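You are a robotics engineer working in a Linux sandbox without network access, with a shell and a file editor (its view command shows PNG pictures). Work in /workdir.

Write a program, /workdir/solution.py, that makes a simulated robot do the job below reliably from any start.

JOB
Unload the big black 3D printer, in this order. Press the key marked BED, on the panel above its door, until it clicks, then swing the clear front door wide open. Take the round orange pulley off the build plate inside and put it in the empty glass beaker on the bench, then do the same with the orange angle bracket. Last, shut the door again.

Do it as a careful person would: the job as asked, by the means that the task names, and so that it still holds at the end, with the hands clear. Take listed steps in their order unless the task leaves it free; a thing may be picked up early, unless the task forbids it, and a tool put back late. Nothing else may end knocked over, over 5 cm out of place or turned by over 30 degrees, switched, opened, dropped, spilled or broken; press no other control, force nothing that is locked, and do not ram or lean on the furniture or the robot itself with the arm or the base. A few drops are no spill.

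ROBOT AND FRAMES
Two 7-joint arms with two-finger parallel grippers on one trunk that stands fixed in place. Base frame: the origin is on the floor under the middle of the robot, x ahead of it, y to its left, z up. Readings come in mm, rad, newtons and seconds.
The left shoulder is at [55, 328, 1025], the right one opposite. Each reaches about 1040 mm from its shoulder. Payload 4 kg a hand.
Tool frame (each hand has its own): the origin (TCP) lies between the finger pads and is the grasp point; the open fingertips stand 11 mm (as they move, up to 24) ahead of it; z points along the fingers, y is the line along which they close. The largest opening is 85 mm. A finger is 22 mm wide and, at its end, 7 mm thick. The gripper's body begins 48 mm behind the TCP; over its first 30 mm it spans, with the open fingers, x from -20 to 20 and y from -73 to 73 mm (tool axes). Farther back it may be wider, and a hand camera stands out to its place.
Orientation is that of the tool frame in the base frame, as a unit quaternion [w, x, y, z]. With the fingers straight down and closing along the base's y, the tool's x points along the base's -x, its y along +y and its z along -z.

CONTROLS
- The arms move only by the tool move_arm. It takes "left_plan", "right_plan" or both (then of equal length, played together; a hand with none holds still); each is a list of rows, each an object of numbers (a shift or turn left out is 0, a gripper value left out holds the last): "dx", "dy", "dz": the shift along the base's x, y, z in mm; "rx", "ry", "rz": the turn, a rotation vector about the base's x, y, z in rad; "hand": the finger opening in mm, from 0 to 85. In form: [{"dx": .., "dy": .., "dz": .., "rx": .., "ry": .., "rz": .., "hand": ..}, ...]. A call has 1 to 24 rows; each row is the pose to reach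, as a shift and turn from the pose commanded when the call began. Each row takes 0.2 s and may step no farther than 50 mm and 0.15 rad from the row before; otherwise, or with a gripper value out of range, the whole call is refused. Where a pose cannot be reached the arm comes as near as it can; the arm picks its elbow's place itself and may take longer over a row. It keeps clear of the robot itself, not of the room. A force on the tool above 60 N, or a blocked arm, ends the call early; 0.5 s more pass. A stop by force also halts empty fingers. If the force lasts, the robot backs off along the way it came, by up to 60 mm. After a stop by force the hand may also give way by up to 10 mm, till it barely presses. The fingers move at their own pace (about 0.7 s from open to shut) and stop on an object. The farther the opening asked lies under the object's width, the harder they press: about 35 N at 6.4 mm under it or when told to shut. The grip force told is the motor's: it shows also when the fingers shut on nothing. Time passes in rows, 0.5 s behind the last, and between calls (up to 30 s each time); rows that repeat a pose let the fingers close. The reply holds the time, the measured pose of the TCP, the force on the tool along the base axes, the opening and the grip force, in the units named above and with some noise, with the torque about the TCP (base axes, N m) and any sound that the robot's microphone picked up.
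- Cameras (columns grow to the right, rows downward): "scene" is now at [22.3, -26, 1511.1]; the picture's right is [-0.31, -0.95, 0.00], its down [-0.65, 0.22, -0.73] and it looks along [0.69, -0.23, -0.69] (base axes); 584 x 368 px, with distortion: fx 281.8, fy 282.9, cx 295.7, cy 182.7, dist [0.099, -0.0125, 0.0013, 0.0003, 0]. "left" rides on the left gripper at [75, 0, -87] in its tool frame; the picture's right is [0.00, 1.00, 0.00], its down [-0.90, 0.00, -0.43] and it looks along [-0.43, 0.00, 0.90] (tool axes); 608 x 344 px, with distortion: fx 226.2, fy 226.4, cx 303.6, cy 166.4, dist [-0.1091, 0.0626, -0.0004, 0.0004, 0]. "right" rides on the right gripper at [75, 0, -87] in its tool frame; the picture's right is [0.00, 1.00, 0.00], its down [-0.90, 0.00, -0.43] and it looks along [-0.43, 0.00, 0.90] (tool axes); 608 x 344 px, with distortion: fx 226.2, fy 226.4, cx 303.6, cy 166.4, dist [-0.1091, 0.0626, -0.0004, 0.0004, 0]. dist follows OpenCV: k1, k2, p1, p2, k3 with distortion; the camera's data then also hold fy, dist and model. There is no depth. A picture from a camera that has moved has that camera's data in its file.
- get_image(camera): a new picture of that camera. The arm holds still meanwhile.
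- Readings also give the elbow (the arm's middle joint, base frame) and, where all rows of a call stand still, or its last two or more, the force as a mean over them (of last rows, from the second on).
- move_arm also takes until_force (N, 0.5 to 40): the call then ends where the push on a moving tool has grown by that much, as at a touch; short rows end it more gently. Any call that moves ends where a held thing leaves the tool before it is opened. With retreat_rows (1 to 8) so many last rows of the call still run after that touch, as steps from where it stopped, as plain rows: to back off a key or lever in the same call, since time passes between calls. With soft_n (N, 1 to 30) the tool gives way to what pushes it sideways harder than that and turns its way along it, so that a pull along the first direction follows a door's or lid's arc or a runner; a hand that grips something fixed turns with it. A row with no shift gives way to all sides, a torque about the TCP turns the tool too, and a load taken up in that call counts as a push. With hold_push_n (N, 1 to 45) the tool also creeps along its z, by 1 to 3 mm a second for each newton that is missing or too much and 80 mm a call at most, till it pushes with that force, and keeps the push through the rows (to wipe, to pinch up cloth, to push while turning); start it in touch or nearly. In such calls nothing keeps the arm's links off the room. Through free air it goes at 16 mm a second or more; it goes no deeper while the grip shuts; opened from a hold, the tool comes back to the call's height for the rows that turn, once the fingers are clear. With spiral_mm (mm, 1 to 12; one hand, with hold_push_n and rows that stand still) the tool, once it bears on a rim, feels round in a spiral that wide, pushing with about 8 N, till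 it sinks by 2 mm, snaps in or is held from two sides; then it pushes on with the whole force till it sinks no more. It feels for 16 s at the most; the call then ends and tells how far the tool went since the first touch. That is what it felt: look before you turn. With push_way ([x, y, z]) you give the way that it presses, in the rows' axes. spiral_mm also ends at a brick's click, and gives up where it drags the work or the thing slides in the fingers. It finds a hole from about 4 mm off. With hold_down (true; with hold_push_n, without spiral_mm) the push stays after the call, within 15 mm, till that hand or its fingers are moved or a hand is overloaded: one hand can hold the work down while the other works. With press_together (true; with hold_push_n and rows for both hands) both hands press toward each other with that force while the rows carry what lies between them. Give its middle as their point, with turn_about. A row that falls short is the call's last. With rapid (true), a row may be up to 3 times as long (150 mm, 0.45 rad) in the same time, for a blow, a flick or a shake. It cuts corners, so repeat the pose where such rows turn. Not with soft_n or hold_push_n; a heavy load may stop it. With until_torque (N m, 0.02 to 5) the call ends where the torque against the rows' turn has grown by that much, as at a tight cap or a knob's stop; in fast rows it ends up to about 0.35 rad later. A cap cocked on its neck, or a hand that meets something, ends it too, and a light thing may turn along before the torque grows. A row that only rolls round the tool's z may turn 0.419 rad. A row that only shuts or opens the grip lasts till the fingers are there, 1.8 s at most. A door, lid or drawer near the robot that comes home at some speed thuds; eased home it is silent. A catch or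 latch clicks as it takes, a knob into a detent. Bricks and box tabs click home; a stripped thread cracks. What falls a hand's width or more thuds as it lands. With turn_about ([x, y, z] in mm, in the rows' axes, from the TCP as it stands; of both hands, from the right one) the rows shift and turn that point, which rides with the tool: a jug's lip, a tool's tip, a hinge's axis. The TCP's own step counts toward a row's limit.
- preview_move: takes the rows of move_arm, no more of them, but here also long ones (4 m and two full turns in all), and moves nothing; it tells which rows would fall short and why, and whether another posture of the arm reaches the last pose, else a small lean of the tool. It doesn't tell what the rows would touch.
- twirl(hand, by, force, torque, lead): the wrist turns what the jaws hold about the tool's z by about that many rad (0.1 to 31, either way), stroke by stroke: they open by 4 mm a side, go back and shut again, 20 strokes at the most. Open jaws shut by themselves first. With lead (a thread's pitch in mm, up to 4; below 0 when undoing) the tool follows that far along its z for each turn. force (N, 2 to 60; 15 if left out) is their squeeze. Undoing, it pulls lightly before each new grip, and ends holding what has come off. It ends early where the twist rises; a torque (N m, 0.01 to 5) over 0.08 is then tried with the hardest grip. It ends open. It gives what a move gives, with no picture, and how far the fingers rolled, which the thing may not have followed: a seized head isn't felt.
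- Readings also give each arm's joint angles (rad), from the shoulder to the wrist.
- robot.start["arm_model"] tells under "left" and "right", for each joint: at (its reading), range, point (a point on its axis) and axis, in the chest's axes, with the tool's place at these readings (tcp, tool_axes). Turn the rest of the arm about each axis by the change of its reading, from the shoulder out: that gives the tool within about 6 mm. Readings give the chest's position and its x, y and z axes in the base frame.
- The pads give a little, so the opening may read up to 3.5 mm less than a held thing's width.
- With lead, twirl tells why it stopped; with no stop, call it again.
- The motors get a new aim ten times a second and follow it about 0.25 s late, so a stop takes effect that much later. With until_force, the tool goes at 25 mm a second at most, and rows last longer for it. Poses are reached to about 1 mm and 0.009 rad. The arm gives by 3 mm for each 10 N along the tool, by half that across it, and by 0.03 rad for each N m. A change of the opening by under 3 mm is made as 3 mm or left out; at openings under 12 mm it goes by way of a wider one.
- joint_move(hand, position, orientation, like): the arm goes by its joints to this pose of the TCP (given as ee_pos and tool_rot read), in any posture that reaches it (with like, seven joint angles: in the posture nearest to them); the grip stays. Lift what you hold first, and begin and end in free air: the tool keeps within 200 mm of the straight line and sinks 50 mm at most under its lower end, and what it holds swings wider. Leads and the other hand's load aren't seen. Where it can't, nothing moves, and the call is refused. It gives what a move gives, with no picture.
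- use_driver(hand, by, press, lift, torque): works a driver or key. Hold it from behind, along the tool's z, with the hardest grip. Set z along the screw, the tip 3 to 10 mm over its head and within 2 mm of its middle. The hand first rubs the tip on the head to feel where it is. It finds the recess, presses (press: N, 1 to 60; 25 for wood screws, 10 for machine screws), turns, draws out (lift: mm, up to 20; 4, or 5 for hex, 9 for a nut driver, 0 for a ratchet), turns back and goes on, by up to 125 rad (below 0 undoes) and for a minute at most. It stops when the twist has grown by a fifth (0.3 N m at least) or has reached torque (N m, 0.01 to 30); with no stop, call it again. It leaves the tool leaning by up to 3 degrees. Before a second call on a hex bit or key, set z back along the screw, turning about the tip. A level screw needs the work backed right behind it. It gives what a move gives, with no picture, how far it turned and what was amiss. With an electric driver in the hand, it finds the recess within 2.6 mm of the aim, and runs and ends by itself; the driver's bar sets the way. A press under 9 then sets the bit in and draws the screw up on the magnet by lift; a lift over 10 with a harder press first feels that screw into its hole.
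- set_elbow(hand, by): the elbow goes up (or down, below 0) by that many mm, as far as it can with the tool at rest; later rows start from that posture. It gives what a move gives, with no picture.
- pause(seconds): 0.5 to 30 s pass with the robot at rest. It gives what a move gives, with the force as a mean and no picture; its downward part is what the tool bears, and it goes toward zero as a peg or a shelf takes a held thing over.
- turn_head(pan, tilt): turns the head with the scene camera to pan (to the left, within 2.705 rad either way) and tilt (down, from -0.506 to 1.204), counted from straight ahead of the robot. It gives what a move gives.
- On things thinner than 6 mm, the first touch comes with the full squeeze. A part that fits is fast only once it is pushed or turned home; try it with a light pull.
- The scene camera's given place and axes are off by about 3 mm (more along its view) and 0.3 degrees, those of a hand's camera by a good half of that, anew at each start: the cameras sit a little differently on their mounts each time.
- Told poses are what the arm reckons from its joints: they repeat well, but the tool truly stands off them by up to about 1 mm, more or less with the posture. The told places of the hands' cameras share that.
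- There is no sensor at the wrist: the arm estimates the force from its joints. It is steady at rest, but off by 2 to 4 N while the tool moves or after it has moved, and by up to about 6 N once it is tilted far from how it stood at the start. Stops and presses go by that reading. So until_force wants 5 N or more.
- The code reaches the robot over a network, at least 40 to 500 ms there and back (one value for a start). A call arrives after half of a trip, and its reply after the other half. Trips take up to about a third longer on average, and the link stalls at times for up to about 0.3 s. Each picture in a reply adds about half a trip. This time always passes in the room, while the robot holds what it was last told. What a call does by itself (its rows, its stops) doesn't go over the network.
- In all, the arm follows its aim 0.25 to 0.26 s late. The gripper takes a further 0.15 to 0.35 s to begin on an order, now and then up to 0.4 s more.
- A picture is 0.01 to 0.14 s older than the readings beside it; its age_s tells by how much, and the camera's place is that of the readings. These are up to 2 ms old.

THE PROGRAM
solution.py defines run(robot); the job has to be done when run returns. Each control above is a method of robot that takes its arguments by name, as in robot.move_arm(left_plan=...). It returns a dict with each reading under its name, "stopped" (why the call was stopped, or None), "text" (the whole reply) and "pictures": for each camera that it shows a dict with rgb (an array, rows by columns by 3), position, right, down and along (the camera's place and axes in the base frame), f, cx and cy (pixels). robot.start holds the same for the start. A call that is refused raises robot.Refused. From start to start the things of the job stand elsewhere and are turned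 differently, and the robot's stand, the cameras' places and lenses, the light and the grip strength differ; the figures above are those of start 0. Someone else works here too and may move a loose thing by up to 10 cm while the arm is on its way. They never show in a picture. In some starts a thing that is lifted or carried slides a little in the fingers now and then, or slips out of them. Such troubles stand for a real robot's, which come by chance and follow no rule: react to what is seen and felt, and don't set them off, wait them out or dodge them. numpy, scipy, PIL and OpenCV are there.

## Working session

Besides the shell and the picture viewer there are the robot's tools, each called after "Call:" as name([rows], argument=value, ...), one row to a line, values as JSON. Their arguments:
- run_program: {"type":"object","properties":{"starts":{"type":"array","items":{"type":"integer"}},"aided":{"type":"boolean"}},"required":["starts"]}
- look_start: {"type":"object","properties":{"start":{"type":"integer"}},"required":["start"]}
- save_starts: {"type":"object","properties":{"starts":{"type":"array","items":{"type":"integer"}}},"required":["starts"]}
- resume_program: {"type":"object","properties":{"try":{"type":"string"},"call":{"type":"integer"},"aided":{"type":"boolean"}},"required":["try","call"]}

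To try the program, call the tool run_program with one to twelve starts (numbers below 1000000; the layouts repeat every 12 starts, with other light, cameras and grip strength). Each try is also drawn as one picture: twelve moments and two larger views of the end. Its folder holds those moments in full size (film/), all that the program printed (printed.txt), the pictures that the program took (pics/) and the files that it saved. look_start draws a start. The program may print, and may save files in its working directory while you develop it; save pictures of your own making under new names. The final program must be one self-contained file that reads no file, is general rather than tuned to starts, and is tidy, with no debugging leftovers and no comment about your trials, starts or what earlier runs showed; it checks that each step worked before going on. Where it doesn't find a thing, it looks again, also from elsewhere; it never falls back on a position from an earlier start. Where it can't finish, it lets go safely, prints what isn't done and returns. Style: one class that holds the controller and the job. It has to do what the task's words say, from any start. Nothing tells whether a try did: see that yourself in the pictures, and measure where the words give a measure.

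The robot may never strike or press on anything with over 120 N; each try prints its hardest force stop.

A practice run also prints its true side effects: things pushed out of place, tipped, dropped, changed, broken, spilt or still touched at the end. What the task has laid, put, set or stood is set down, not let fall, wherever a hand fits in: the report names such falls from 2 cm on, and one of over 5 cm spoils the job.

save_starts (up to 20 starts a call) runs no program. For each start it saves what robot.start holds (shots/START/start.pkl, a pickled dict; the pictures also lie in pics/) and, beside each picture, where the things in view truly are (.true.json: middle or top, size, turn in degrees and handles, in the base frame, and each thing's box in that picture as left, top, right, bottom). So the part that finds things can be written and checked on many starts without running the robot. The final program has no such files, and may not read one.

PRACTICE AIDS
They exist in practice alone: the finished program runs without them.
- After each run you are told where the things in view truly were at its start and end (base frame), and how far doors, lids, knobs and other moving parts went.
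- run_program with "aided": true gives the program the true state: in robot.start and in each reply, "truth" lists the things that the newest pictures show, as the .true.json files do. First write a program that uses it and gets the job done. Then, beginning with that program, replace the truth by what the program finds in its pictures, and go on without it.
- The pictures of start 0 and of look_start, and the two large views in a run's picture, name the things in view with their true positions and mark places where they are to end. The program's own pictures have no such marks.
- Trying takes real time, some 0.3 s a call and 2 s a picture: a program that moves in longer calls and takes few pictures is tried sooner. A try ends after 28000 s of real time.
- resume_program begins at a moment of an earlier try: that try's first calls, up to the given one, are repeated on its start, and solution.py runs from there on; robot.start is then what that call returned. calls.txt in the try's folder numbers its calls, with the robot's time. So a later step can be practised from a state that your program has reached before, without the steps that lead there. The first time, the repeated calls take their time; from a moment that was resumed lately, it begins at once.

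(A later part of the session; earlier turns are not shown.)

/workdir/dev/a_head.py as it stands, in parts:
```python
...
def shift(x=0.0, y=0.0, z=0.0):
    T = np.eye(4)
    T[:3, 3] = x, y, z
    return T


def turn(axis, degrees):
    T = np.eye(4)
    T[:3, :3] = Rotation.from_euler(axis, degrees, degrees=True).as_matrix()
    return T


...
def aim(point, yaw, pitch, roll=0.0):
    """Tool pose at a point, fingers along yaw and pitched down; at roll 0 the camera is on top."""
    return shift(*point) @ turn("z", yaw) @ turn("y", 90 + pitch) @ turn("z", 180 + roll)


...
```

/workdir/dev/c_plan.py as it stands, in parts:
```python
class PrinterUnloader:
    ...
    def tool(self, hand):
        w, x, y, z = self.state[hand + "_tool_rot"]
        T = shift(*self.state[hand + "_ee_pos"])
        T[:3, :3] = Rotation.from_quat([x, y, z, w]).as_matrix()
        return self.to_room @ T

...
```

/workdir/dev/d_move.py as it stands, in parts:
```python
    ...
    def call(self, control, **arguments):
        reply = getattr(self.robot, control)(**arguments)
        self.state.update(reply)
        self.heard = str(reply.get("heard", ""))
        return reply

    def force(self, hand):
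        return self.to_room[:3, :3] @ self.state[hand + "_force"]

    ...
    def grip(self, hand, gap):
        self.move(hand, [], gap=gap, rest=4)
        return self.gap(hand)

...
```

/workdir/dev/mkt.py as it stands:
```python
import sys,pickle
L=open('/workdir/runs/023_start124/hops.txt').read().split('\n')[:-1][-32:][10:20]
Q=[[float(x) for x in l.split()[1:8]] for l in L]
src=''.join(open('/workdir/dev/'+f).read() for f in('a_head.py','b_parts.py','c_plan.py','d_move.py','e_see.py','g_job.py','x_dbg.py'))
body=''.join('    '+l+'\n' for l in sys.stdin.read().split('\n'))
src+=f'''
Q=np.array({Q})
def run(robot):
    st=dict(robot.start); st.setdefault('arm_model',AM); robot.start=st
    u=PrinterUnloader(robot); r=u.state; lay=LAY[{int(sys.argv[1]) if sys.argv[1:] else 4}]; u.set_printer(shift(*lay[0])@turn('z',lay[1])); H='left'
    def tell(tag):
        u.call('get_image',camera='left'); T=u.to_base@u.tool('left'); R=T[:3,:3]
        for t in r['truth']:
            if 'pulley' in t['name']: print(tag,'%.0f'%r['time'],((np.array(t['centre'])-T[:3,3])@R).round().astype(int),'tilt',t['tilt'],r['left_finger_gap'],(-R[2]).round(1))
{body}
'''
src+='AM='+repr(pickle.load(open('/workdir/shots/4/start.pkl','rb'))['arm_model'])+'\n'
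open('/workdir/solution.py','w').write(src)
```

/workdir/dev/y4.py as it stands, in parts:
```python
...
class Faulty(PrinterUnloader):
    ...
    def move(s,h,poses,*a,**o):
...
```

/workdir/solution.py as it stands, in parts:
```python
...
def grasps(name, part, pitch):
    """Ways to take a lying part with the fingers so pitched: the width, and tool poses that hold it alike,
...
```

Call:
resume_program(try="023_start130", call=173)

```text
start 130: the program ran to its end; ended at 463 s after 91 calls; force stops 0; side effects: old pulley is still touched; picture: runs/037_start130/film.png
truly, at the start (base frame, mm): printer bed key middle [598.0, 79.0, 1213.0], slid to -0.0 (shut 0.0, open 2.0); printer door middle [623.0, 64.0, 1013.0], turned to 0.0 degrees (shut 0.0, open 115.0); printed pulley middle [686.0, 191.0, 924.0], turned -45.0 degrees; lab beaker middle [463.0, 375.0, 857.0], turned 81.0 degrees; printed bracket middle [750.0, 127.0, 931.0], turned -45.0 degrees; display hand middle [375.0, 492.0, 983.0], turned -45.0 degrees; printer model key middle [566.0, 112.0, 1213.0], slid to -0.0 (shut 0.0, open 2.0); small usb plug middle [334.0, 449.0, 832.0], turned -45.0 degrees; display hand lead middle [375.0, 361.0, 805.0]; display hand light button middle [422.0, 453.0, 827.0], slid to -0.0 (shut 0.0, open 2.0); printer heat key middle [582.0, 95.0, 1213.0], slid to -0.0 (shut 0.0, open 2.0); tied lead hank middle [509.0, 488.0, 824.0], turned 15.0 degrees; printer start key middle [625.0, 52.0, 1213.0], slid to -0.0 (shut 0.0, open 2.0); printer stop key middle [642.0, 35.0, 1213.0], slid to -0.0 (shut 0.0, open 2.0); light string reel middle [297.0, 611.0, 831.0], turned -45.0 degrees; tied lead hank middle [518.0, 624.0, 824.0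], turned -45.0 degrees
truly, at the end (base frame, mm): printer bed key middle [598.0, 79.0, 1213.0], slid to -0.0 (shut 0.0, open 2.0); printer door middle [317.0, 111.0, 1013.0], turned to 110.4 degrees (shut 0.0, open 115.0); printed pulley middle [270.0, 363.0, 1180.0], turned -71.0 degrees; lab beaker middle [463.0, 375.0, 857.0], turned 81.0 degrees; printed bracket middle [765.0, 140.0, 931.0], turned -66.0 degrees; display hand middle [375.0, 492.0, 983.0], turned -45.0 degrees; small usb plug middle [334.0, 449.0, 832.0], turned -45.0 degrees; printer model key middle [566.0, 112.0, 1213.0], slid to -0.0 (shut 0.0, open 2.0); display hand lead middle [375.0, 361.0, 805.0]; printer heat key middle [582.0, 95.0, 1213.0], slid to -0.0 (shut 0.0, open 2.0); display hand light button middle [422.0, 453.0, 827.0], slid to -0.0 (shut 0.0, open 2.0); light string reel middle [297.0, 611.0, 831.0], turned -45.0 degrees
truly, parts that move: printer bed key slides from 0 (shut) to 2 (open) mm: -0 at the start, -0 to -0 on the way, -0 at the end; printer door turns from 0 (shut) to 115 (open) degrees: 0 at the start, 0 to 110.4 on the way, 110.4 at the end; printer model key slides from 0 (shut) to 2 (open) mm: -0 at the start, -0 to -0 on the way, -0 at the end; display hand light button slides from 0 (shut) to 2 (open) mm: -0 at the start, -0 to -0 on the way, -0 at the end; printer heat key slides from 0 (shut) to 2 (open) mm: -0 at the start, -0 to -0 on the way, -0 at the end; printer start key slides from 0 (shut) to 2 (open) mm: -0 at the start, -0 to -0 on the way, -0 at the end; printer stop key slides from 0 (shut) to 2 (open) mm: -0 at the start, -0 to -0 on the way, -0 at the end; bed carriage slides from 0 (shut) to 267 (open) mm: -0 at the start, -0 to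 -0 on the way, -0 at the end
s off 0.01 
dq 0.47 211mm turn 0.83 swerve 0.020 tilt 11/11 abs 68 68 58 2.0s off 0.01 
dq 0.26 146mm turn 0.27 swerve 0.002 tilt 3/3 abs 58 58 56 1.4s off 0.06 
dq 0.60 155mm turn 0.50 swerve 0.031 tilt 26/26 abs 56 56 33 2.4s off 0.01 
dq 0.25 139mm turn 0.45 swerve 0.008 tilt 20/20 abs 33 33 14 1.7s off 0.02 
dq 0.42 200mm turn 0.10 swerve 0.017 tilt 6/6 abs 13 14 13 2.0s off 0.06 
dq 0.65 161mm turn 0.31 swerve 0.028 tilt 14/14 abs 13 13 2 2.3s off 0.05 
dq 0.29 146mm turn 0.31 swerve 0.009 tilt 13/13 abs 2 13 13 1.5s off 0.02 
dq 0.56 222mm turn 0.55 swerve 0.021 tilt 18/18 abs 13 19 19 2.4s off 0.01 
dq 0.38 318mm turn 0.44 swerve 0.008 tilt 8/8 abs 19 22 22 2.5s off 0.06 
dq 0.25 213mm turn 0.37 swerve 0.005 tilt 5/5 abs 23 23 18 2.2s off 0.07 
dq 0.30 186mm turn 0.35 swerve 0.009 tilt 3/3 abs 18 21 21 1.7s off 0.01 
dq 0.31 359mm turn 0.44 swerve 0.025 tilt 8/8 abs 21 21 19 2.3s off 0.01 
dq 0.37 282mm turn 0.35 swerve 0.014 tilt 11/11 abs 19 28 28 1.7s off 0.04 
dq 0.45 193mm turn 0.60 swerve 0.021 tilt 32/32 abs 28 31 31 2.7s off 0.02 
dq 0.75  87mm turn 0.60 swerve 0.031 tilt 34/34 abs 31 31 10 2.9s off 0.03 
dq 0.39 320mm turn 0.92 swerve 0.023 tilt 34/34 abs 10 27 27 2.2s off 0.04 
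dq 0.44 198mm turn 0.54 swerve 0.026 tilt 30/30 abs 27 27 11 2.1s off 0.02 
dq 0.36 160mm turn 0.37 swerve 0.015 tilt 13/13 abs 11 11 9 1.6s off 0.05 
dq 0.40 165mm turn 0.73 swerve 0.011 tilt 40/40 abs 9 46 46 1.9s off 0.04 
dq 0.62 167mm turn 0.47 swerve 0.030 tilt 21/21 abs 46 46 40 2.4s off 0.01 
dq 0.29 111mm turn 0.50 swerve 0.005 tilt 18/18 abs 39 39 23 1.4s off 0.04 
dq 0.38 106mm turn 0.56 swerve 0.014 tilt 10/10 abs 23 31 31 1.9s off 0.02 
dq 0.43 118mm turn 0.88 swerve 0.019 tilt 48/48 abs 31 36 36 2.4s off 0.12 
dq 0.74 247mm turn 0.61 swerve 0.048 tilt 33/33 abs 37 66 66 2.7s off 0.01 
dq 0.33  61mm turn 0.67 swerve 0.014 tilt 16/16 abs 66 66 54 1.6s off 0.00 
dq 0.26 134mm turn 0.25 swerve 0.005 tilt 6/6 abs 54 59 59 1.6s off 0.04 
dq 0.52 189mm turn 0.57 swerve 0.011 tilt 24/24 abs 59 78 78 2.1s off 0.02 
dq 0.35 115mm turn 0.76 swerve 0.027 tilt 27/27 abs 78 78 56 1.8s off 0.05 
dq 0.34  95mm turn 0.64 swerve 0.017 tilt 9/9 abs 56 56 49 1.7s off 0.01 
dq 0.29  58mm turn 0.42 swerve 0.008 tilt 22/22 abs 49 49 32 1.5s off 0.03 
dq 0.64 217mm turn 0.53 swerve 0.043 tilt 30/30 abs 31 62 62 2.6s off 0.00 
dq 0.45  47mm turn 0.63 swerve 0.018 tilt 24/24 abs 62 62 42 2.1s off 0.01 
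dq 0.27 103mm turn 0.40 swerve 0.003 tilt 16/16 abs 42 42 27 1.5s off 0.01
```

```bash
cd /workdir; python3 dev/mkt.py 4 <<'E'
print(u.grip(H,41.0),r['left_grip_force']); T=u.tool(H)
u.move(H,[shift(z=24)@T,shift(-70,0,24)@T],speed=10); tell('lifted'); T=u.tool(H)
for k in range(12):
    if u.move(H,[shift(-140,-30,60)@T,T]*8,speed=48): print('stopped',r['stopped']); break
    tell('%d %.0fN'%(k,r['left_grip_force']))
E
```

```text
(no output)
```

Call:
resume_program(try="023_start124", call=132, aided=true)

```text
start 124: the program ran to its end; ended at 304 s after 12 calls; force stops 0; side effects: none; picture: runs/038_start124/film.png
truly, at the start (base frame, mm): printer bed key middle [629.0, -17.0, 1213.0], slid to -0.0 (shut 0.0, open 2.0); printer door middle [635.0, -45.0, 1013.0], turned to 0.0 degrees (shut 0.0, open 115.0); printed pulley middle [770.0, 0.0, 924.0], turned -90.0 degrees; lab beaker middle [736.0, 292.0, 857.0], turned -89.0 degrees; printed bracket middle [770.0, -90.0, 931.0], turned -90.0 degrees; laminated sign middle [647.0, -560.0, 1144.0], turned -90.0 degrees; printer stop key middle [629.0, -79.0, 1213.0], slid to -0.0 (shut 0.0, open 2.0); printer start key middle [629.0, -55.0, 1213.0], slid to -0.0 (shut 0.0, open 2.0); card linkage middle [673.0, -529.0, 1271.0], turned -90.0 degrees; printer model key middle [629.0, 29.0, 1213.0], slid to -0.0 (shut 0.0, open 2.0); printer heat key middle [629.0, 6.0, 1213.0], slid to -0.0 (shut 0.0, open 2.0); display hand lead middle [670.0, 340.0, 805.0]
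truly, at the end (base frame, mm): printer bed key middle [629.0, -17.0, 1213.0], slid to -0.0 (shut 0.0, open 2.0); printer door middle [453.0, 204.0, 1013.0], turned to 110.4 degrees (shut 0.0, open 115.0); printed pulley middle [668.0, -16.0, 872.0], turned -88.0 degrees; printed bracket middle [770.0, -90.0, 931.0], turned -90.0 degrees; build plate middle [819.0, -44.0, 918.0], turned -90.0 degrees; printer heat key middle [629.0, 6.0, 1213.0], slid to -0.0 (shut 0.0, open 2.0); printer model key middle [629.0, 29.0, 1213.0], slid to -0.0 (shut 0.0, open 2.0); printer start key middle [629.0, -55.0, 1213.0], slid to -0.0 (shut 0.0, open 2.0); printer stop key middle [629.0, -79.0, 1213.0], slid to -0.0 (shut 0.0, open 2.0); three-d printer middle [900.0, -48.0, 1060.0], turned -90.0 degrees; bed carriage middle [905.0, -46.0, 897.0], slid to -0.0 (shut 0.0, open 267.0); printer power switch middle [714.0, -288.0, 899.0], turned to -12.0 degrees (shut -12.0, open 12.0); printer gantry middle [954.0, -42.0, 1241.0], slid to 120.0 (shut -80.0, open 120.0); print head middle [953.0, -164.0, 1233.0], slid to 120.0 (shut -120.0, open 120.0); printer lid middle [927.0, -42.0, 1308.0], turned to -0.0 degrees (shut 0.0, open 100.0)
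truly, parts that move: printer bed key slides from 0 (shut) to 2 (open) mm: -0 at the start, -0 to -0 on the way, -0 at the end; printer door turns from 0 (shut) to 115 (open) degrees: 0 at the start, 0 to 110.4 on the way, 110.4 at the end; printer stop key slides from 0 (shut) to 2 (open) mm: -0 at the start, -0 to -0 on the way, -0 at the end; printer start key slides from 0 (shut) to 2 (open) mm: -0 at the start, -0 to -0 on the way, -0 at the end; printer model key slides from 0 (shut) to 2 (open) mm: -0 at the start, -0 to -0 on the way, -0 at the end; printer heat key slides from 0 (shut) to 2 (open) mm: -0 at the start, -0 to -0 on the way, -0 at the end; bed carriage slides from 0 (shut) to 267 (open) mm: -0 at the start, -0 to -0 on the way, -0 at the end; printer power switch turns from -12 (shut) to 12 (open) degrees: -12 at the start, -12 to -12 on the way, -12 at the end
43.6 17.2
lifted 267 [-7  1 18] tilt 0 43.6 [-0.9 -0.   0.5]
0 18N 284 [-8  2 17] tilt 5 43.2 [-0.9  0.   0.5]
1 18N 300 [-8  2 18] tilt 8 43.2 [-0.9  0.   0.5]
stopped stopped in row 17 (left hand): the held thing left the tool; the commanded pose is now the measured one
```

```bash
cd /workdir; python3 dev/mkt.py 4 <<'E'
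T=aim((0,0,0),-5,20); T[:3,3]=(139,-143,914.0); T=T@shift(11,0,-22); T=shift(3,0,0)@T
u.move(H,[shift(z=6)@T]); print(u.grip(H,49)); print(u.move(H,[shift(z=-4)@T],speed=0.5,until_force=5),u.force(H),(u.tool(H)-T)[:3,3])
T=shift(z=1.2)@u.tool(H); u.move(H,[T]); print(u.force(H),u.grip(H,0),u.force(H)); tell('gripped')
T=shift(-70,0,28)@T
u.move(H,[shift(70,0,0)@T,T],speed=10); tell('lifted')
for k in range(12):
    if u.move(H,[shift(-140,-30,60)@T,T]*8,speed=48): print('stopped',r['stopped']); break
    tell(k)
E
```

```text
(no output)
```

Call:
resume_program(try="023_start124", call=132, aided=true)

```text
start 124: the program ran to its end; ended at 420 s after 46 calls; force stops 0; side effects: old pulley on the floor; picture: runs/039_start124/film.png
truly, at the start (base frame, mm): printer bed key middle [629.0, -17.0, 1213.0], slid to -0.0 (shut 0.0, open 2.0); printer door middle [635.0, -45.0, 1013.0], turned to 0.0 degrees (shut 0.0, open 115.0); printed pulley middle [770.0, 0.0, 924.0], turned -90.0 degrees; lab beaker middle [736.0, 292.0, 857.0], turned -89.0 degrees; printed bracket middle [770.0, -90.0, 931.0], turned -90.0 degrees; laminated sign middle [647.0, -560.0, 1144.0], turned -90.0 degrees; printer stop key middle [629.0, -79.0, 1213.0], slid to -0.0 (shut 0.0, open 2.0); printer start key middle [629.0, -55.0, 1213.0], slid to -0.0 (shut 0.0, open 2.0); card linkage middle [673.0, -529.0, 1271.0], turned -90.0 degrees; printer model key middle [629.0, 29.0, 1213.0], slid to -0.0 (shut 0.0, open 2.0); printer heat key middle [629.0, 6.0, 1213.0], slid to -0.0 (shut 0.0, open 2.0); display hand lead middle [670.0, 340.0, 805.0]
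truly, at the end (base frame, mm): printer bed key middle [629.0, -17.0, 1213.0], slid to -0.0 (shut 0.0, open 2.0); printer door middle [453.0, 204.0, 1013.0], turned to 110.4 degrees (shut 0.0, open 115.0); printed pulley middle [46.0, -385.0, 73.0], turned 153.0 degrees; lab beaker middle [736.0, 292.0, 857.0], turned -89.0 degrees; printed bracket middle [770.0, -90.0, 931.0], turned -90.0 degrees; printer start key middle [629.0, -55.0, 1213.0], slid to -0.0 (shut 0.0, open 2.0); printer heat key middle [629.0, 6.0, 1213.0], slid to -0.0 (shut 0.0, open 2.0); printer stop key middle [629.0, -79.0, 1213.0], slid to -0.0 (shut 0.0, open 2.0); printer model key middle [629.0, 29.0, 1213.0], slid to -0.0 (shut 0.0, open 2.0); build plate middle [818.0, -44.0, 918.0], turned -90.0 degrees; three-d printer middle [900.0, -48.0, 1060.0], turned -90.0 degrees; bed carriage middle [905.0, -46.0, 897.0], slid to -0.0 (shut 0.0, open 267.0); display hand lead middle [670.0, 340.0, 805.0]
truly, parts that move: printer bed key slides from 0 (shut) to 2 (open) mm: -0 at the start, -0 to -0 on the way, -0 at the end; printer door turns from 0 (shut) to 115 (open) degrees: 0 at the start, 0 to 110.4 on the way, 110.4 at the end; printer stop key slides from 0 (shut) to 2 (open) mm: -0 at the start, -0 to -0 on the way, -0 at the end; printer start key slides from 0 (shut) to 2 (open) mm: -0 at the start, -0 to -0 on the way, -0 at the end; printer model key slides from 0 (shut) to 2 (open) mm: -0 at the start, -0 to -0 on the way, -0 at the end; printer heat key slides from 0 (shut) to 2 (open) mm: -0 at the start, -0 to -0 on the way, -0 at the end; bed carriage slides from 0 (shut) to 267 (open) mm: -0 at the start, -0 to -0 on the way, -0 at the end; printer power switch turns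 from -12 (shut) to 12 (open) degrees: -12 at the start, -12 to -12 on the way, -12 at the end
49.0
stopped in row 16 (left hand): the force on the tool changed by as much as was asked; the commanded pose now lies on the row's line, as far along as the tool got [ 0.7 -0.8  2. ] [ 0.55 -0.37 -0.36]
[ 0.5 -0.5  1.1] 43.6 [ 0.5 -0.6  1. ]
gripped 273 [-3  1 16] tilt 0 43.6 [-0.9  0.   0.3]
lifted 276 [-3  1 16] tilt 0 43.6 [-0.9  0.   0.3]
0 290 [-4  0 13] tilt 6 43.2 [-0.9  0.   0.3]
1 305 [-6  0  7] tilt 11 43.2 [-0.9  0.   0.3]
2 320 [-6 -1  5] tilt 9 42.8 [-0.9  0.   0.3]
3 335 [-7 -1  3] tilt 5 42.8 [-0.9  0.   0.3]
4 350 [-7 -1  3] tilt 5 42.8 [-0.9  0.   0.3]
5 365 [-7  0  2] tilt 6 42.8 [-0.9  0.   0.3]
6 380 [-8 -2  3] tilt 10 42.5 [-0.9  0.   0.3]
7 394 [-10  -1   2] tilt 17 41.8 [-0.9  0.   0.3]
8 410 [-13  -1   1] tilt 23 40.3 [-0.9  0.   0.3]
stopped stopped in row 21 (left hand): the held thing left the tool; the commanded pose is now the measured one
```

```bash
cd /workdir; cat > dev/exp1.txt <<'E'
T=aim((0,0,0),-5,PITCH); T[:3,3]=(139,-143,914.0); T=T@shift(11,0,-22); T=shift(DEEP,0,0)@T
u.move(H,[shift(z=3)@T]); print(u.grip(H,49)); print(bool(u.move(H,[shift(z=-4)@T],speed=0.5,until_force=5)),u.force(H),(u.tool(H)-T)[:3,3])
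T=shift(z=0.5)@u.tool(H); u.move(H,[T]); print(u.force(H),u.grip(H,0),u.force(H)); tell('gripped')
T=shift(-70,0,28)@T
u.move(H,[shift(70,0,0)@T,T],speed=10); tell('lifted')
for k in range(12):
    if u.move(H,[shift(-140,-30,60)@T,T]*8,speed=48): print('stopped',r['time']); break
    tell(k)
E
sed 's/PITCH/27/;s/DEEP/2/' dev/exp1.txt | python3 dev/mkt.py 4
```

```text
(no output)
```

Call:
resume_program(try="023_start124", call=132, aided=true)

```text
start 124: the program ran to its end; ended at 345 s after 26 calls; force stops 0; side effects: old pulley on the floor; picture: runs/040_start124/film.png
truly, at the start (base frame, mm): printer bed key middle [629.0, -17.0, 1213.0], slid to -0.0 (shut 0.0, open 2.0); printer door middle [635.0, -45.0, 1013.0], turned to 0.0 degrees (shut 0.0, open 115.0); printed pulley middle [770.0, 0.0, 924.0], turned -90.0 degrees; lab beaker middle [736.0, 292.0, 857.0], turned -89.0 degrees; printed bracket middle [770.0, -90.0, 931.0], turned -90.0 degrees; laminated sign middle [647.0, -560.0, 1144.0], turned -90.0 degrees; printer stop key middle [629.0, -79.0, 1213.0], slid to -0.0 (shut 0.0, open 2.0); printer start key middle [629.0, -55.0, 1213.0], slid to -0.0 (shut 0.0, open 2.0); card linkage middle [673.0, -529.0, 1271.0], turned -90.0 degrees; printer model key middle [629.0, 29.0, 1213.0], slid to -0.0 (shut 0.0, open 2.0); printer heat key middle [629.0, 6.0, 1213.0], slid to -0.0 (shut 0.0, open 2.0); display hand lead middle [670.0, 340.0, 805.0]
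truly, at the end (base frame, mm): printer bed key middle [629.0, -17.0, 1213.0], slid to -0.0 (shut 0.0, open 2.0); printer door middle [453.0, 204.0, 1013.0], turned to 110.4 degrees (shut 0.0, open 115.0); printed pulley middle [354.0, -29.0, 133.0], turned -167.0 degrees; lab beaker middle [736.0, 292.0, 857.0], turned -89.0 degrees; printed bracket middle [770.0, -90.0, 931.0], turned -90.0 degrees; printer start key middle [629.0, -55.0, 1213.0], slid to -0.0 (shut 0.0, open 2.0); printer heat key middle [629.0, 6.0, 1213.0], slid to -0.0 (shut 0.0, open 2.0); printer stop key middle [629.0, -79.0, 1213.0], slid to -0.0 (shut 0.0, open 2.0); printer model key middle [629.0, 29.0, 1213.0], slid to -0.0 (shut 0.0, open 2.0); build plate middle [819.0, -44.0, 918.0], turned -90.0 degrees; three-d printer middle [900.0, -48.0, 1060.0], turned -90.0 degrees; bed carriage middle [905.0, -46.0, 897.0], slid to -0.0 (shut 0.0, open 267.0); display hand lead middle [670.0, 340.0, 805.0]
truly, parts that move: printer bed key slides from 0 (shut) to 2 (open) mm: -0 at the start, -0 to -0 on the way, -0 at the end; printer door turns from 0 (shut) to 115 (open) degrees: 0 at the start, 0 to 110.4 on the way, 110.4 at the end; printer stop key slides from 0 (shut) to 2 (open) mm: -0 at the start, -0 to -0 on the way, -0 at the end; printer start key slides from 0 (shut) to 2 (open) mm: -0 at the start, -0 to -0 on the way, -0 at the end; printer model key slides from 0 (shut) to 2 (open) mm: -0 at the start, -0 to -0 on the way, -0 at the end; printer heat key slides from 0 (shut) to 2 (open) mm: -0 at the start, -0 to -0 on the way, -0 at the end; bed carriage slides from 0 (shut) to 267 (open) mm: -0 at the start, -0 to -0 on the way, -0 at the end; printer power switch turns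 from -12 (shut) to 12 (open) degrees: -12 at the start, -12 to -12 on the way, -12 at the end
49.0
True [-0.3 -1.6  1.5] [ 0.45 -0.67 -0.69]
[-0.4 -1.6  1.3] 43.6 [-0.4 -1.5  0.4]
gripped 272 [-3  1 16] tilt 0 43.6 [-0.9 -0.   0.5]
lifted 275 [-3  1 15] tilt 0 43.6 [-0.9 -0.   0.5]
0 291 [-5  0 11] tilt 6 43.2 [-0.9 -0.   0.5]
1 306 [-8 -1  5] tilt 5 42.8 [-0.9 -0.   0.5]
2 321 [-10   0   3] tilt 13 42.5 [-0.9 -0.   0.5]
3 336 [-11  -2   3] tilt 21 42.1 [-0.9 -0.   0.5]
stopped 344.8
```

```bash
cd /workdir; sed 's/PITCH/14/;s/DEEP/3/' dev/exp1.txt | python3 dev/mkt.py 4
```

```text
(no output)
```

Call:
resume_program(try="023_start124", call=132, aided=true)

```text
start 124: the program ran to its end; ended at 310 s after 17 calls; force stops 0; side effects: none; picture: runs/041_start124/film.png
truly, at the start (base frame, mm): printer bed key middle [629.0, -17.0, 1213.0], slid to -0.0 (shut 0.0, open 2.0); printer door middle [635.0, -45.0, 1013.0], turned to 0.0 degrees (shut 0.0, open 115.0); printed pulley middle [770.0, 0.0, 924.0], turned -90.0 degrees; lab beaker middle [736.0, 292.0, 857.0], turned -89.0 degrees; printed bracket middle [770.0, -90.0, 931.0], turned -90.0 degrees; laminated sign middle [647.0, -560.0, 1144.0], turned -90.0 degrees; printer stop key middle [629.0, -79.0, 1213.0], slid to -0.0 (shut 0.0, open 2.0); printer start key middle [629.0, -55.0, 1213.0], slid to -0.0 (shut 0.0, open 2.0); card linkage middle [673.0, -529.0, 1271.0], turned -90.0 degrees; printer model key middle [629.0, 29.0, 1213.0], slid to -0.0 (shut 0.0, open 2.0); printer heat key middle [629.0, 6.0, 1213.0], slid to -0.0 (shut 0.0, open 2.0); display hand lead middle [670.0, 340.0, 805.0]
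truly, at the end (base frame, mm): printer bed key middle [629.0, -17.0, 1213.0], slid to -0.0 (shut 0.0, open 2.0); printer door middle [453.0, 204.0, 1013.0], turned to 110.4 degrees (shut 0.0, open 115.0); printed pulley middle [681.0, 44.0, 872.0], turned 101.0 degrees; lab beaker middle [736.0, 292.0, 857.0], turned -89.0 degrees; printed bracket middle [770.0, -90.0, 931.0], turned -90.0 degrees; build plate middle [819.0, -44.0, 918.0], turned -90.0 degrees; bed carriage middle [905.0, -46.0, 897.0], slid to -0.0 (shut 0.0, open 267.0); three-d printer middle [900.0, -48.0, 1060.0], turned -90.0 degrees; printer heat key middle [629.0, 6.0, 1213.0], slid to -0.0 (shut 0.0, open 2.0); printer model key middle [629.0, 29.0, 1213.0], slid to -0.0 (shut 0.0, open 2.0); printer start key middle [629.0, -55.0, 1213.0], slid to -0.0 (shut 0.0, open 2.0); printer stop key middle [629.0, -79.0, 1213.0], slid to -0.0 (shut 0.0, open 2.0); printer power switch middle [714.0, -288.0, 899.0], turned to -12.0 degrees (shut -12.0, open 12.0); display hand lead middle [670.0, 340.0, 805.0]; printer gantry middle [954.0, -42.0, 1241.0], slid to 120.0 (shut -80.0, open 120.0); tied lead hank middle [855.0, 335.0, 824.0], turned -30.0 degrees
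truly, parts that move: printer bed key slides from 0 (shut) to 2 (open) mm: -0 at the start, -0 to -0 on the way, -0 at the end; printer door turns from 0 (shut) to 115 (open) degrees: 0 at the start, 0 to 110.4 on the way, 110.4 at the end; printer stop key slides from 0 (shut) to 2 (open) mm: -0 at the start, -0 to -0 on the way, -0 at the end; printer start key slides from 0 (shut) to 2 (open) mm: -0 at the start, -0 to -0 on the way, -0 at the end; printer model key slides from 0 (shut) to 2 (open) mm: -0 at the start, -0 to -0 on the way, -0 at the end; printer heat key slides from 0 (shut) to 2 (open) mm: -0 at the start, -0 to -0 on the way, -0 at the end; bed carriage slides from 0 (shut) to 267 (open) mm: -0 at the start, -0 to -0 on the way, -0 at the end; printer power switch turns from -12 (shut) to 12 (open) degrees: -12 at the start, -12 to -12 on the way, -12 at the end
49.3
True [ 0.  -1.2  1.1] [-0.69 -0.73  3.6 ]
[ 0.  -1.4  1.2] 43.6 [-0.3 -1.1 -0.4]
gripped 271 [-6  2 19] tilt 0 43.6 [-1.  -0.   0.2]
lifted 275 [-6  1 19] tilt 0 43.6 [-1.  -0.   0.2]
0 290 [-6  1 17] tilt 7 43.2 [-1.   0.   0.2]
1 305 [-11   3  16] tilt 14 42.1 [-1.   0.   0.2]
stopped 310.4
```

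```bash
cd /workdir; cat > dev/exp2.txt <<'E'
part=shift(139,-233,914)
T=[p[0][0] for w,p in grasps('bracket',part,PITCH) if w==5 and p[0][0][0,2]>0][0]@shift(DX,0,DZ)
u.move(H,[shift(-70,0,24)@u.tool(H)]); u.move(H,[shift(-70,0,24)@T],gap=29); u.move(H,[shift(-35,0,18)@T,T],speed=10)
print(u.force(H),u.grip(H,0),u.force(H)); tell('gripped')
T=shift(-70,0,28)@T
u.move(H,[shift(70,0,0)@T,T],speed=10); tell('lifted')
for k in range(12):
    if u.move(H,[shift(-140,-30,60)@T,T]*8,speed=48): print('stopped',r['time']); break
    tell(k)
E
sed 's/PITCH/29/;s/DX/0/;s/DZ/0/' dev/exp2.txt | python3 dev/mkt.py 4; sed -i "s/if 'pulley' in t\['name'\]/if 'bracket' in t['name']/" solution.py
```

```text
(no output)
```

Call:
resume_program(try="023_start124", call=132, aided=true)

```text
start 124: the program ran to its end; ended at 323 s after 18 calls; force stops 0; side effects: old bracket on the floor; picture: runs/042_start124/film.png
truly, at the start (base frame, mm): printer bed key middle [629.0, -17.0, 1213.0], slid to -0.0 (shut 0.0, open 2.0); printer door middle [635.0, -45.0, 1013.0], turned to 0.0 degrees (shut 0.0, open 115.0); printed pulley middle [770.0, 0.0, 924.0], turned -90.0 degrees; lab beaker middle [736.0, 292.0, 857.0], turned -89.0 degrees; printed bracket middle [770.0, -90.0, 931.0], turned -90.0 degrees; laminated sign middle [647.0, -560.0, 1144.0], turned -90.0 degrees; printer stop key middle [629.0, -79.0, 1213.0], slid to -0.0 (shut 0.0, open 2.0); printer start key middle [629.0, -55.0, 1213.0], slid to -0.0 (shut 0.0, open 2.0); card linkage middle [673.0, -529.0, 1271.0], turned -90.0 degrees; printer model key middle [629.0, 29.0, 1213.0], slid to -0.0 (shut 0.0, open 2.0); printer heat key middle [629.0, 6.0, 1213.0], slid to -0.0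 (shut 0.0, open 2.0); display hand lead middle [670.0, 340.0, 805.0]
truly, at the end (base frame, mm): printer bed key middle [629.0, -17.0, 1213.0], slid to -0.0 (shut 0.0, open 2.0); printer door middle [453.0, 204.0, 1013.0], turned to 110.4 degrees (shut 0.0, open 115.0); printed pulley middle [771.0, 0.0, 924.0], turned -90.0 degrees; lab beaker middle [736.0, 292.0, 857.0], turned -89.0 degrees; printed bracket middle [576.0, -115.0, 593.0], turned 10.0 degrees; build plate middle [820.0, -44.0, 918.0], turned -90.0 degrees; printer stop key middle [629.0, -79.0, 1213.0], slid to -0.0 (shut 0.0, open 2.0); printer start key middle [629.0, -55.0, 1213.0], slid to -0.0 (shut 0.0, open 2.0); three-d printer middle [900.0, -48.0, 1060.0], turned -90.0 degrees; bed carriage middle [905.0, -46.0, 897.0], slid to -0.0 (shut 0.0, open 267.0); printer heat key middle [629.0, 6.0, 1213.0], slid to -0.0 (shut 0.0, open 2.0); printer model key middle [629.0, 29.0, 1213.0], slid to -0.0 (shut 0.0, open 2.0); printer gantry middle [954.0, -42.0, 1241.0], slid to 120.0 (shut -80.0, open 120.0); print head middle [953.0, -164.0, 1233.0], slid to 120.0 (shut -120.0, open 120.0); printer lid middle [927.0, -42.0, 1308.0], turned to -0.0 degrees (shut 0.0, open 100.0); display hand lead middle [670.0, 340.0, 805.0]
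truly, parts that move: printer bed key slides from 0 (shut) to 2 (open) mm: -0 at the start, -0 to -0 on the way, -0 at the end; printer door turns from 0 (shut) to 115 (open) degrees: 0 at the start, 0 to 110.4 on the way, 110.4 at the end; printer stop key slides from 0 (shut) to 2 (open) mm: -0 at the start, -0 to -0 on the way, -0 at the end; printer start key slides from 0 (shut) to 2 (open) mm: -0 at the start, -0 to -0 on the way, -0 at the end; printer model key slides from 0 (shut) to 2 (open) mm: -0 at the start, -0 to -0 on the way, -0 at the end; printer heat key slides from 0 (shut) to 2 (open) mm: -0 at the start, -0 to -0 on the way, -0 at the end; bed carriage slides from 0 (shut) to 267 (open) mm: -0 at the start, -0 to -0 on the way, -0 at the end; printer power switch turns from -12 (shut) to 12 (open) degrees: -12 at the start, -12 to -12 on the way, -12 at the end
[ 0.  -0.1  0.5] 4.7 [ 0.4 -1.   0. ]
gripped 271 [ 1 23 34] tilt 0 4.7 [-0.9 -0.   0.5]
lifted 274 [-1 23 35] tilt 3 4.7 [-0.9 -0.   0.5]
0 292 [-3 23 35] tilt 7 4.7 [-0.9  0.   0.5]
1 307 [-9 23 37] tilt 15 4.7 [-0.9  0.   0.5]
stopped 322.5
```

```bash
cd /workdir; python3 dev/mkt.py 4 <<'E'
def true():
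    u.call('get_image',camera='left'); return next((t for t in r['truth'] if 'bracket' in t['name']),None)
def rel():
    t=true(); T=u.to_base@u.tool(H); return ((np.array(t['centre'])-T[:3,3])@T[:3,:3])[[0,2]],t['tilt']
u.move(H,[shift(-70,0,24)@u.tool(H)]); home=aim((50,-215,975),0,27); u.move(H,[home],gap=29)
for p,xu,zu in [(18,-1,29),(29,-1,25),(29,3,37),(29,-3.5,31)]*2:
    t=true()
    if t is None or t['tilt']>3: print('gone',t); break
    part=u.to_room@shift(*t['centre'])@turn('z',t['yaw']+90)@shift(z=-17.5)
    T=part@shift(0,22.5)@aim((xu,0,zu),0,p)@shift(-11,0,-24)
    u.move(H,[shift(-35,0,18)@T]); u.move(H,[T],speed=8); g=u.grip(H,0)
    A=aim((0,0,0),0,p); A[:3,3]=(115,-225,T[2,3]+28)
    p0,_=rel(); u.move(H,[shift(z=28)@T,A],speed=10); out=[]; t0=r['time']
    for k in range(8):
        if u.move(H,[shift(70,0,35)@A,A]*15,speed=40): out.append('LOST'); break
        q,tilt=rel(); out.append('%.0f,%.0f/%d'%(*(q-p0),tilt))
        if np.linalg.norm(q-p0)>14: break
    print((p,xu,zu),g,p0.round(),'%.0fs'%(r['time']-t0),' '.join(out))
    if out[-1]!='LOST': u.move(H,[shift(z=-28)@A],speed=3,until_force=5)
    u.grip(H,29); u.move(H,[home])
E
```

```text
(no output)
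```

Call:
resume_program(try="023_start124", call=132, aided=true)

```text
start 124: the program ran to its end; ended at 758 s after 183 calls; force stops 0; side effects: none; picture: runs/043_start124/film.png
truly, at the start (base frame, mm): printer bed key middle [629.0, -17.0, 1213.0], slid to -0.0 (shut 0.0, open 2.0); printer door middle [635.0, -45.0, 1013.0], turned to 0.0 degrees (shut 0.0, open 115.0); printed pulley middle [770.0, 0.0, 924.0], turned -90.0 degrees; lab beaker middle [736.0, 292.0, 857.0], turned -89.0 degrees; printed bracket middle [770.0, -90.0, 931.0], turned -90.0 degrees; laminated sign middle [647.0, -560.0, 1144.0], turned -90.0 degrees; printer stop key middle [629.0, -79.0, 1213.0], slid to -0.0 (shut 0.0, open 2.0); printer start key middle [629.0, -55.0, 1213.0], slid to -0.0 (shut 0.0, open 2.0); card linkage middle [673.0, -529.0, 1271.0], turned -90.0 degrees; printer model key middle [629.0, 29.0, 1213.0], slid to -0.0 (shut 0.0, open 2.0); printer heat key middle [629.0, 6.0, 1213.0], slid to -0.0 (shut 0.0, open 2.0); display hand lead middle [670.0, 340.0, 805.0]
truly, at the end (base frame, mm): printer bed key middle [629.0, -17.0, 1213.0], slid to -0.0 (shut 0.0, open 2.0); printer door middle [453.0, 204.0, 1013.0], turned to 110.4 degrees (shut 0.0, open 115.0); printed pulley middle [770.0, 0.0, 924.0], turned -90.0 degrees; lab beaker middle [736.0, 292.0, 857.0], turned -89.0 degrees; printed bracket middle [830.0, -121.0, 931.0], turned 145.0 degrees; build plate middle [819.0, -44.0, 918.0], turned -90.0 degrees; three-d printer middle [900.0, -48.0, 1060.0], turned -90.0 degrees; bed carriage middle [905.0, -46.0, 897.0], slid to -0.0 (shut 0.0, open 267.0); printer stop key middle [629.0, -79.0, 1213.0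], slid to -0.0 (shut 0.0, open 2.0); printer start key middle [629.0, -55.0, 1213.0], slid to -0.0 (shut 0.0, open 2.0); printer heat key middle [629.0, 6.0, 1213.0], slid to -0.0 (shut 0.0, open 2.0); printer model key middle [629.0, 29.0, 1213.0], slid to -0.0 (shut 0.0, open 2.0); printer gantry middle [954.0, -42.0, 1241.0], slid to 120.0 (shut -80.0, open 120.0); print head middle [953.0, -164.0, 1233.0], slid to 120.0 (shut -120.0, open 120.0); printer lid middle [927.0, -42.0, 1308.0], turned to -0.0 degrees (shut 0.0, open 100.0); display hand lead middle [670.0, 340.0, 805.0]
truly, parts that move: printer bed key slides from 0 (shut) to 2 (open) mm: -0 at the start, -0 to -0 on the way, -0 at the end; printer door turns from 0 (shut) to 115 (open) degrees: 0 at the start, 0 to 110.4 on the way, 110.4 at the end; printer stop key slides from 0 (shut) to 2 (open) mm: -0 at the start, -0 to -0 on the way, -0 at the end; printer start key slides from 0 (shut) to 2 (open) mm: -0 at the start, -0 to -0 on the way, -0 at the end; printer model key slides from 0 (shut) to 2 (open) mm: -0 at the start, -0 to -0 on the way, -0 at the end; printer heat key slides from 0 (shut) to 2 (open) mm: -0 at the start, -0 to -0 on the way, -0 at the end; bed carriage slides from 0 (shut) to 267 (open) mm: -0 at the start, -0 to -0 on the way, -0 at the end; printer power switch turns from -12 (shut) to 12 (open) degrees: -12 at the start, -12 to -12 on the way, -12 at the end
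(18, -1, 29) 5.0 [ 2. 29.] 42s -3,1/4 -9,3/11 -14,5/15
(29, -1, 25) 4.7 [ 6. 30.] 44s -1,0/2 -7,4/15 -13,6/23
(29, 3, 37) 4.7 [-5. 31.] 100s -5,2/5 -5,2/5 -6,2/5 -5,3/5 -8,3/10 -12,5/14 -14,5/18
(29, -3.5, 31) 4.7 [ 2. 32.] 28s -11,6/15 -13,7/18
(18, -1, 29) 4.7 [ 2. 29.] 42s -4,1/5 -13,4/16 -18,6/20
(29, -1, 25) 4.7 [ 6. 29.] 50s -3,1/3 -5,3/8 -9,5/14 LOST
(29, 3, 37) 4.7 [-8. 31.] 58s -7,4/8 -10,5/11 -13,6/16 -18,7/21
(29, -3.5, 31) 4.7 [ 2. 33.] 32s -5,3/5 -7,4/7 LOST
```

```bash
cd /workdir/dev && ls && cat mk.sh && wc -l a_head.py b_parts.py c_plan.py d_move.py e_see.py g_job.py x_dbg.py z_run.py && cat a_head.py
```

```text
a_head.py
am.py
b_parts.py
c_plan.py
cov.py
d_move.py
data.py
data2.py
e1.py
e2.py
e3.py
e4.py
e5.py
e6.py
e_see.py
exp1.txt
exp2.txt
f1.py
f2.py
f3.py
g_job.py
g_old.py
kin0.py
kin_look.py
lib0.py
log.txt
mk.sh
mk2.sh
mkf.sh
mkt.py
mock.py
mont.py
off.py
sol_023.py
sumup.sh
t1.py
t10.py
t11.py
t12.py
t13.py
t14.py
t15.py
t16.py
t17.py
t18.py
t19.py
t2.py
t20.py
t21.py
t22.py
t23.py
t24.py
t25.py
t26.py
t27.py
t28.py
t29.py
t3.py
t30.py
t4.py
t40.py
t41.py
t42.py
t44.py
t5.py
t6.py
t7.py
t8.py
t9.py
v_aided.py
vis0.py
x_dbg.py
y1.py
y2.py
y3.py
y4.py
y_door.py
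z_run.py
#!/bin/bash
cd /workdir/dev; cat a_head.py b_parts.py c_plan.py d_move.py e_see.py g_job.py x_dbg.py z_run.py > ../solution.py
  136 a_head.py
  353 b_parts.py
  274 c_plan.py
  119 d_move.py
  138 e_see.py
  343 g_job.py
   27 x_dbg.py
    4 z_run.py
 1394 total
import itertools

import cv2
import numpy as np
from scipy import ndimage, optimize
from scipy.spatial.distance import cdist
from scipy.spatial.transform import Rotation

HANDS = ("left", "right")
OTHER = {"left": "right", "right": "left"}

# The printer's frame: origin on the floor under the door's hinge, x into the printer, y to the left.
BENCH_Z, FLOOR_Z, PLATE_Z = 810.0, 862.0, 914.0
DOOR_WIDTH, DOOR_TOP, DOOR_MID_X = 376.0, 1163.0, 4.0
HANDLE = np.array([-7.0, -361.0, 1055.0])
KEY_Y = (-114.0, -137.0, -160.0, -198.0, -222.0)
KEY_X, KEY_Z, KEY_RADIUS = -5.0, 1213.0, 9.0

# Keep-out boxes as x, y and z ranges.
ROOM_BOXES = [
    [(12, 900), (-520, 2500), (0, 810)],       # bench
    [(0, 545), (0, 42), (810, 1310)],          # printer: left wall
    [(0, 545), (-418, -376), (810, 1310)],     # right wall
    [(-5, 545), (-376, 0), (1163, 1312)],      # panel and roof
    [(0, 545), (-376, 0), (810, 863)],         # floor
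    [(78, 330), (-300, -76), (865, 914)],      # bed
    [(330, 545), (-376, 0), (865, 1163)],      # back
    [(110, 400), (-462, 86), (1240, 1275)],    # carrying handles
    [(10, 900), (-2500, -520), (0, 1270)],     # shelf to the right
    [(90, 900), (-2500, -540), (1270, 1700)],  # what stands on it
    [(-540, 60), (-1550, -880), (0, 720)],     # tool chest
    [(-320, -40), (-1250, -900), (0, 1220)],   # model on it
    [(92, 172), (228, 338), (1015, 1160)],     # display hand
    [(100, 165), (257, 322), (810, 1015)],     # its arm
    [(-10, 900), (360, 2500), (810, 880)],     # flat things on the bench
    [(140, 900), (560, 2500), (810, 1080)],    # cartons
    [(400, 900), (300, 2500), (810, 1400)],    # display stand
    [(640, 900), (-2500, 2500), (0, 2500)],    # window
]
BESIDE_PRINTER_BOX = [[(12, 400), (42, 360), (810, 908)]]
DOOR_BOXES = [[(1, 7), (-DOOR_WIDTH, 0), (862, DOOR_TOP)], [(-16, 2), (-365, -357), (1010, 1100)]]
CROSSBAR_BOX = [[(-90, 165), (-470, 470), (0, 742)]]

# The robot as balls. Trunk: base frame. Arm: from joint, to joint, share of the way. Hand: tool frame.
TRUNK_BALLS = np.array([(-60, 0, z, 85) for z in range(780, 1460, 55)] + [(-20, 0, 1510, 120)]
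                       + [(60, y, z, 52) for y in (-330, 330) for z in (780, 850, 920)], float)
ARM_BALLS = [(1, 3, 0.0, 66), (1, 3, 0.18, 54), (1, 3, 0.34, 50), (1, 3, 0.5, 50), (1, 3, 0.66, 50),
             (1, 3, 0.82, 54), (1, 3, 1.0, 64), (3, 5, 0.22, 54), (3, 5, 0.42, 46), (3, 5, 0.62, 42),
             (3, 5, 0.8, 46), (3, 5, 1.0, 54)]
HAND_BALLS = [(0, 0, -260, 48), (0, 0, -215, 43), (0, 0, -172, 43), (0, 0, -126, 42),
              (52, -25, -158, 26), (52, 25, -158, 26), (80, 0, -98, 26), (-42, 0, -100, 26),
              (0, -20, -72, 26), (0, 20, -72, 26)]
CAMERA_ON_TOOL, CLEAR_SIGHT = np.array([75.0, 0.0, -87.0]), np.array([-0.18, 0.0, 0.984])
MOUNT_SPREAD = np.array([1.8, 1.8, 4.0, 0.2, 0.2, 0.2])
ARM_MARGIN, HAND_MARGIN, FINGER_MARGIN, SELF_MARGIN = 18.0, 9.0, 2.0, 22.0
JOINT_MARGIN, LEAST_AGILITY, GREATEST_SWIVEL = 0.12, 0.09, 70.0


def unit(v):
    v = np.asarray(v, float)
    return v / np.linalg.norm(v, axis=-1, keepdims=True)


def shift(x=0.0, y=0.0, z=0.0):
    T = np.eye(4)
    T[:3, 3] = x, y, z
    return T


def turn(axis, degrees):
    T = np.eye(4)
    T[:3, :3] = Rotation.from_euler(axis, degrees, degrees=True).as_matrix()
    return T


def apply(T, points):
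    return np.asarray(points, float) @ T[:3, :3].T + T[:3, 3]


def aim(point, yaw, pitch, roll=0.0):
    """Tool pose at a point, fingers along yaw and pitched down; at roll 0 the camera is on top."""
    return shift(*point) @ turn("z", yaw) @ turn("y", 90 + pitch) @ turn("z", 180 + roll)


def door_frame(angle):
    return turn("z", -angle)


def rotation_between(A, B):
    """Rotation vectors that turn the poses A into the poses B."""
    return Rotation.from_matrix(B[..., :3, :3] @ np.swapaxes(A[..., :3, :3], -1, -2)).as_rotvec()


def blend(A, B, share):
    T = np.eye(4)
    T[:3, :3] = Rotation.from_rotvec(share * rotation_between(A, B)).as_matrix() @ A[:3, :3]
    T[:3, 3] = A[:3, 3] + share * (B[:3, 3] - A[:3, 3])
    return T


def line(A, B, steps):
    return [blend(A, B, (i + 1) / steps) for i in range(steps)]


def tip_reach(gap):
    """How far the fingertips stand ahead of the TCP at this opening."""
    return float(np.interp(gap, [0, 20, 44, 65, 85], [24, 24, 22, 18, 11]))


def finger_balls(gap):
    """Balls round the fingers' links and round their pads, in the tool frame."""
    tip, half = tip_reach(gap), gap / 2
    knuckle = np.interp(gap, [0, 44, 85], [52, 60, 64])
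    links = [(0, s * y, z, r) for s in (-1, 1) for y, z, r in
             ((half + 7, tip - 46, 14), (half + 22, tip - 53, 14),
              ((half + 22 + knuckle) / 2, tip - 72, 15), (knuckle, tip - 92, 15))]
    pads = [(x, s * (half + 4), tip - back, 6) for s in (-1, 1) for x in (-6, 6) for back in (5, 21)]
    return links, pads


def box_distance(points, boxes):
    """Distance from each point to the nearest box, below 0 inside."""
    boxes = np.asarray(boxes, np.float32)
    middle, half = boxes.mean(2), (boxes[..., 1] - boxes[..., 0]) / 2
    points = points.astype(np.float32)
    dx, dy, dz = (np.abs(points[..., k, None] - middle[:, k]) - half[:, k] for k in range(3))
    outside = np.sqrt(np.maximum(dx, 0) ** 2 + np.maximum(dy, 0) ** 2 + np.maximum(dz, 0) ** 2)
    return (outside + np.minimum(np.maximum(np.maximum(dx, dy), dz), 0)).min(-1)


def ball_distance(points, balls):
    """Distance from each point to the nearest ball."""
    squared = (points ** 2).sum(-1)[..., None] + (balls[:, :3] ** 2).sum(-1) - 2 * points @ balls[:, :3].T
    return (np.sqrt(np.maximum(squared, 0)) - balls[:, 3]).min(-1)
```

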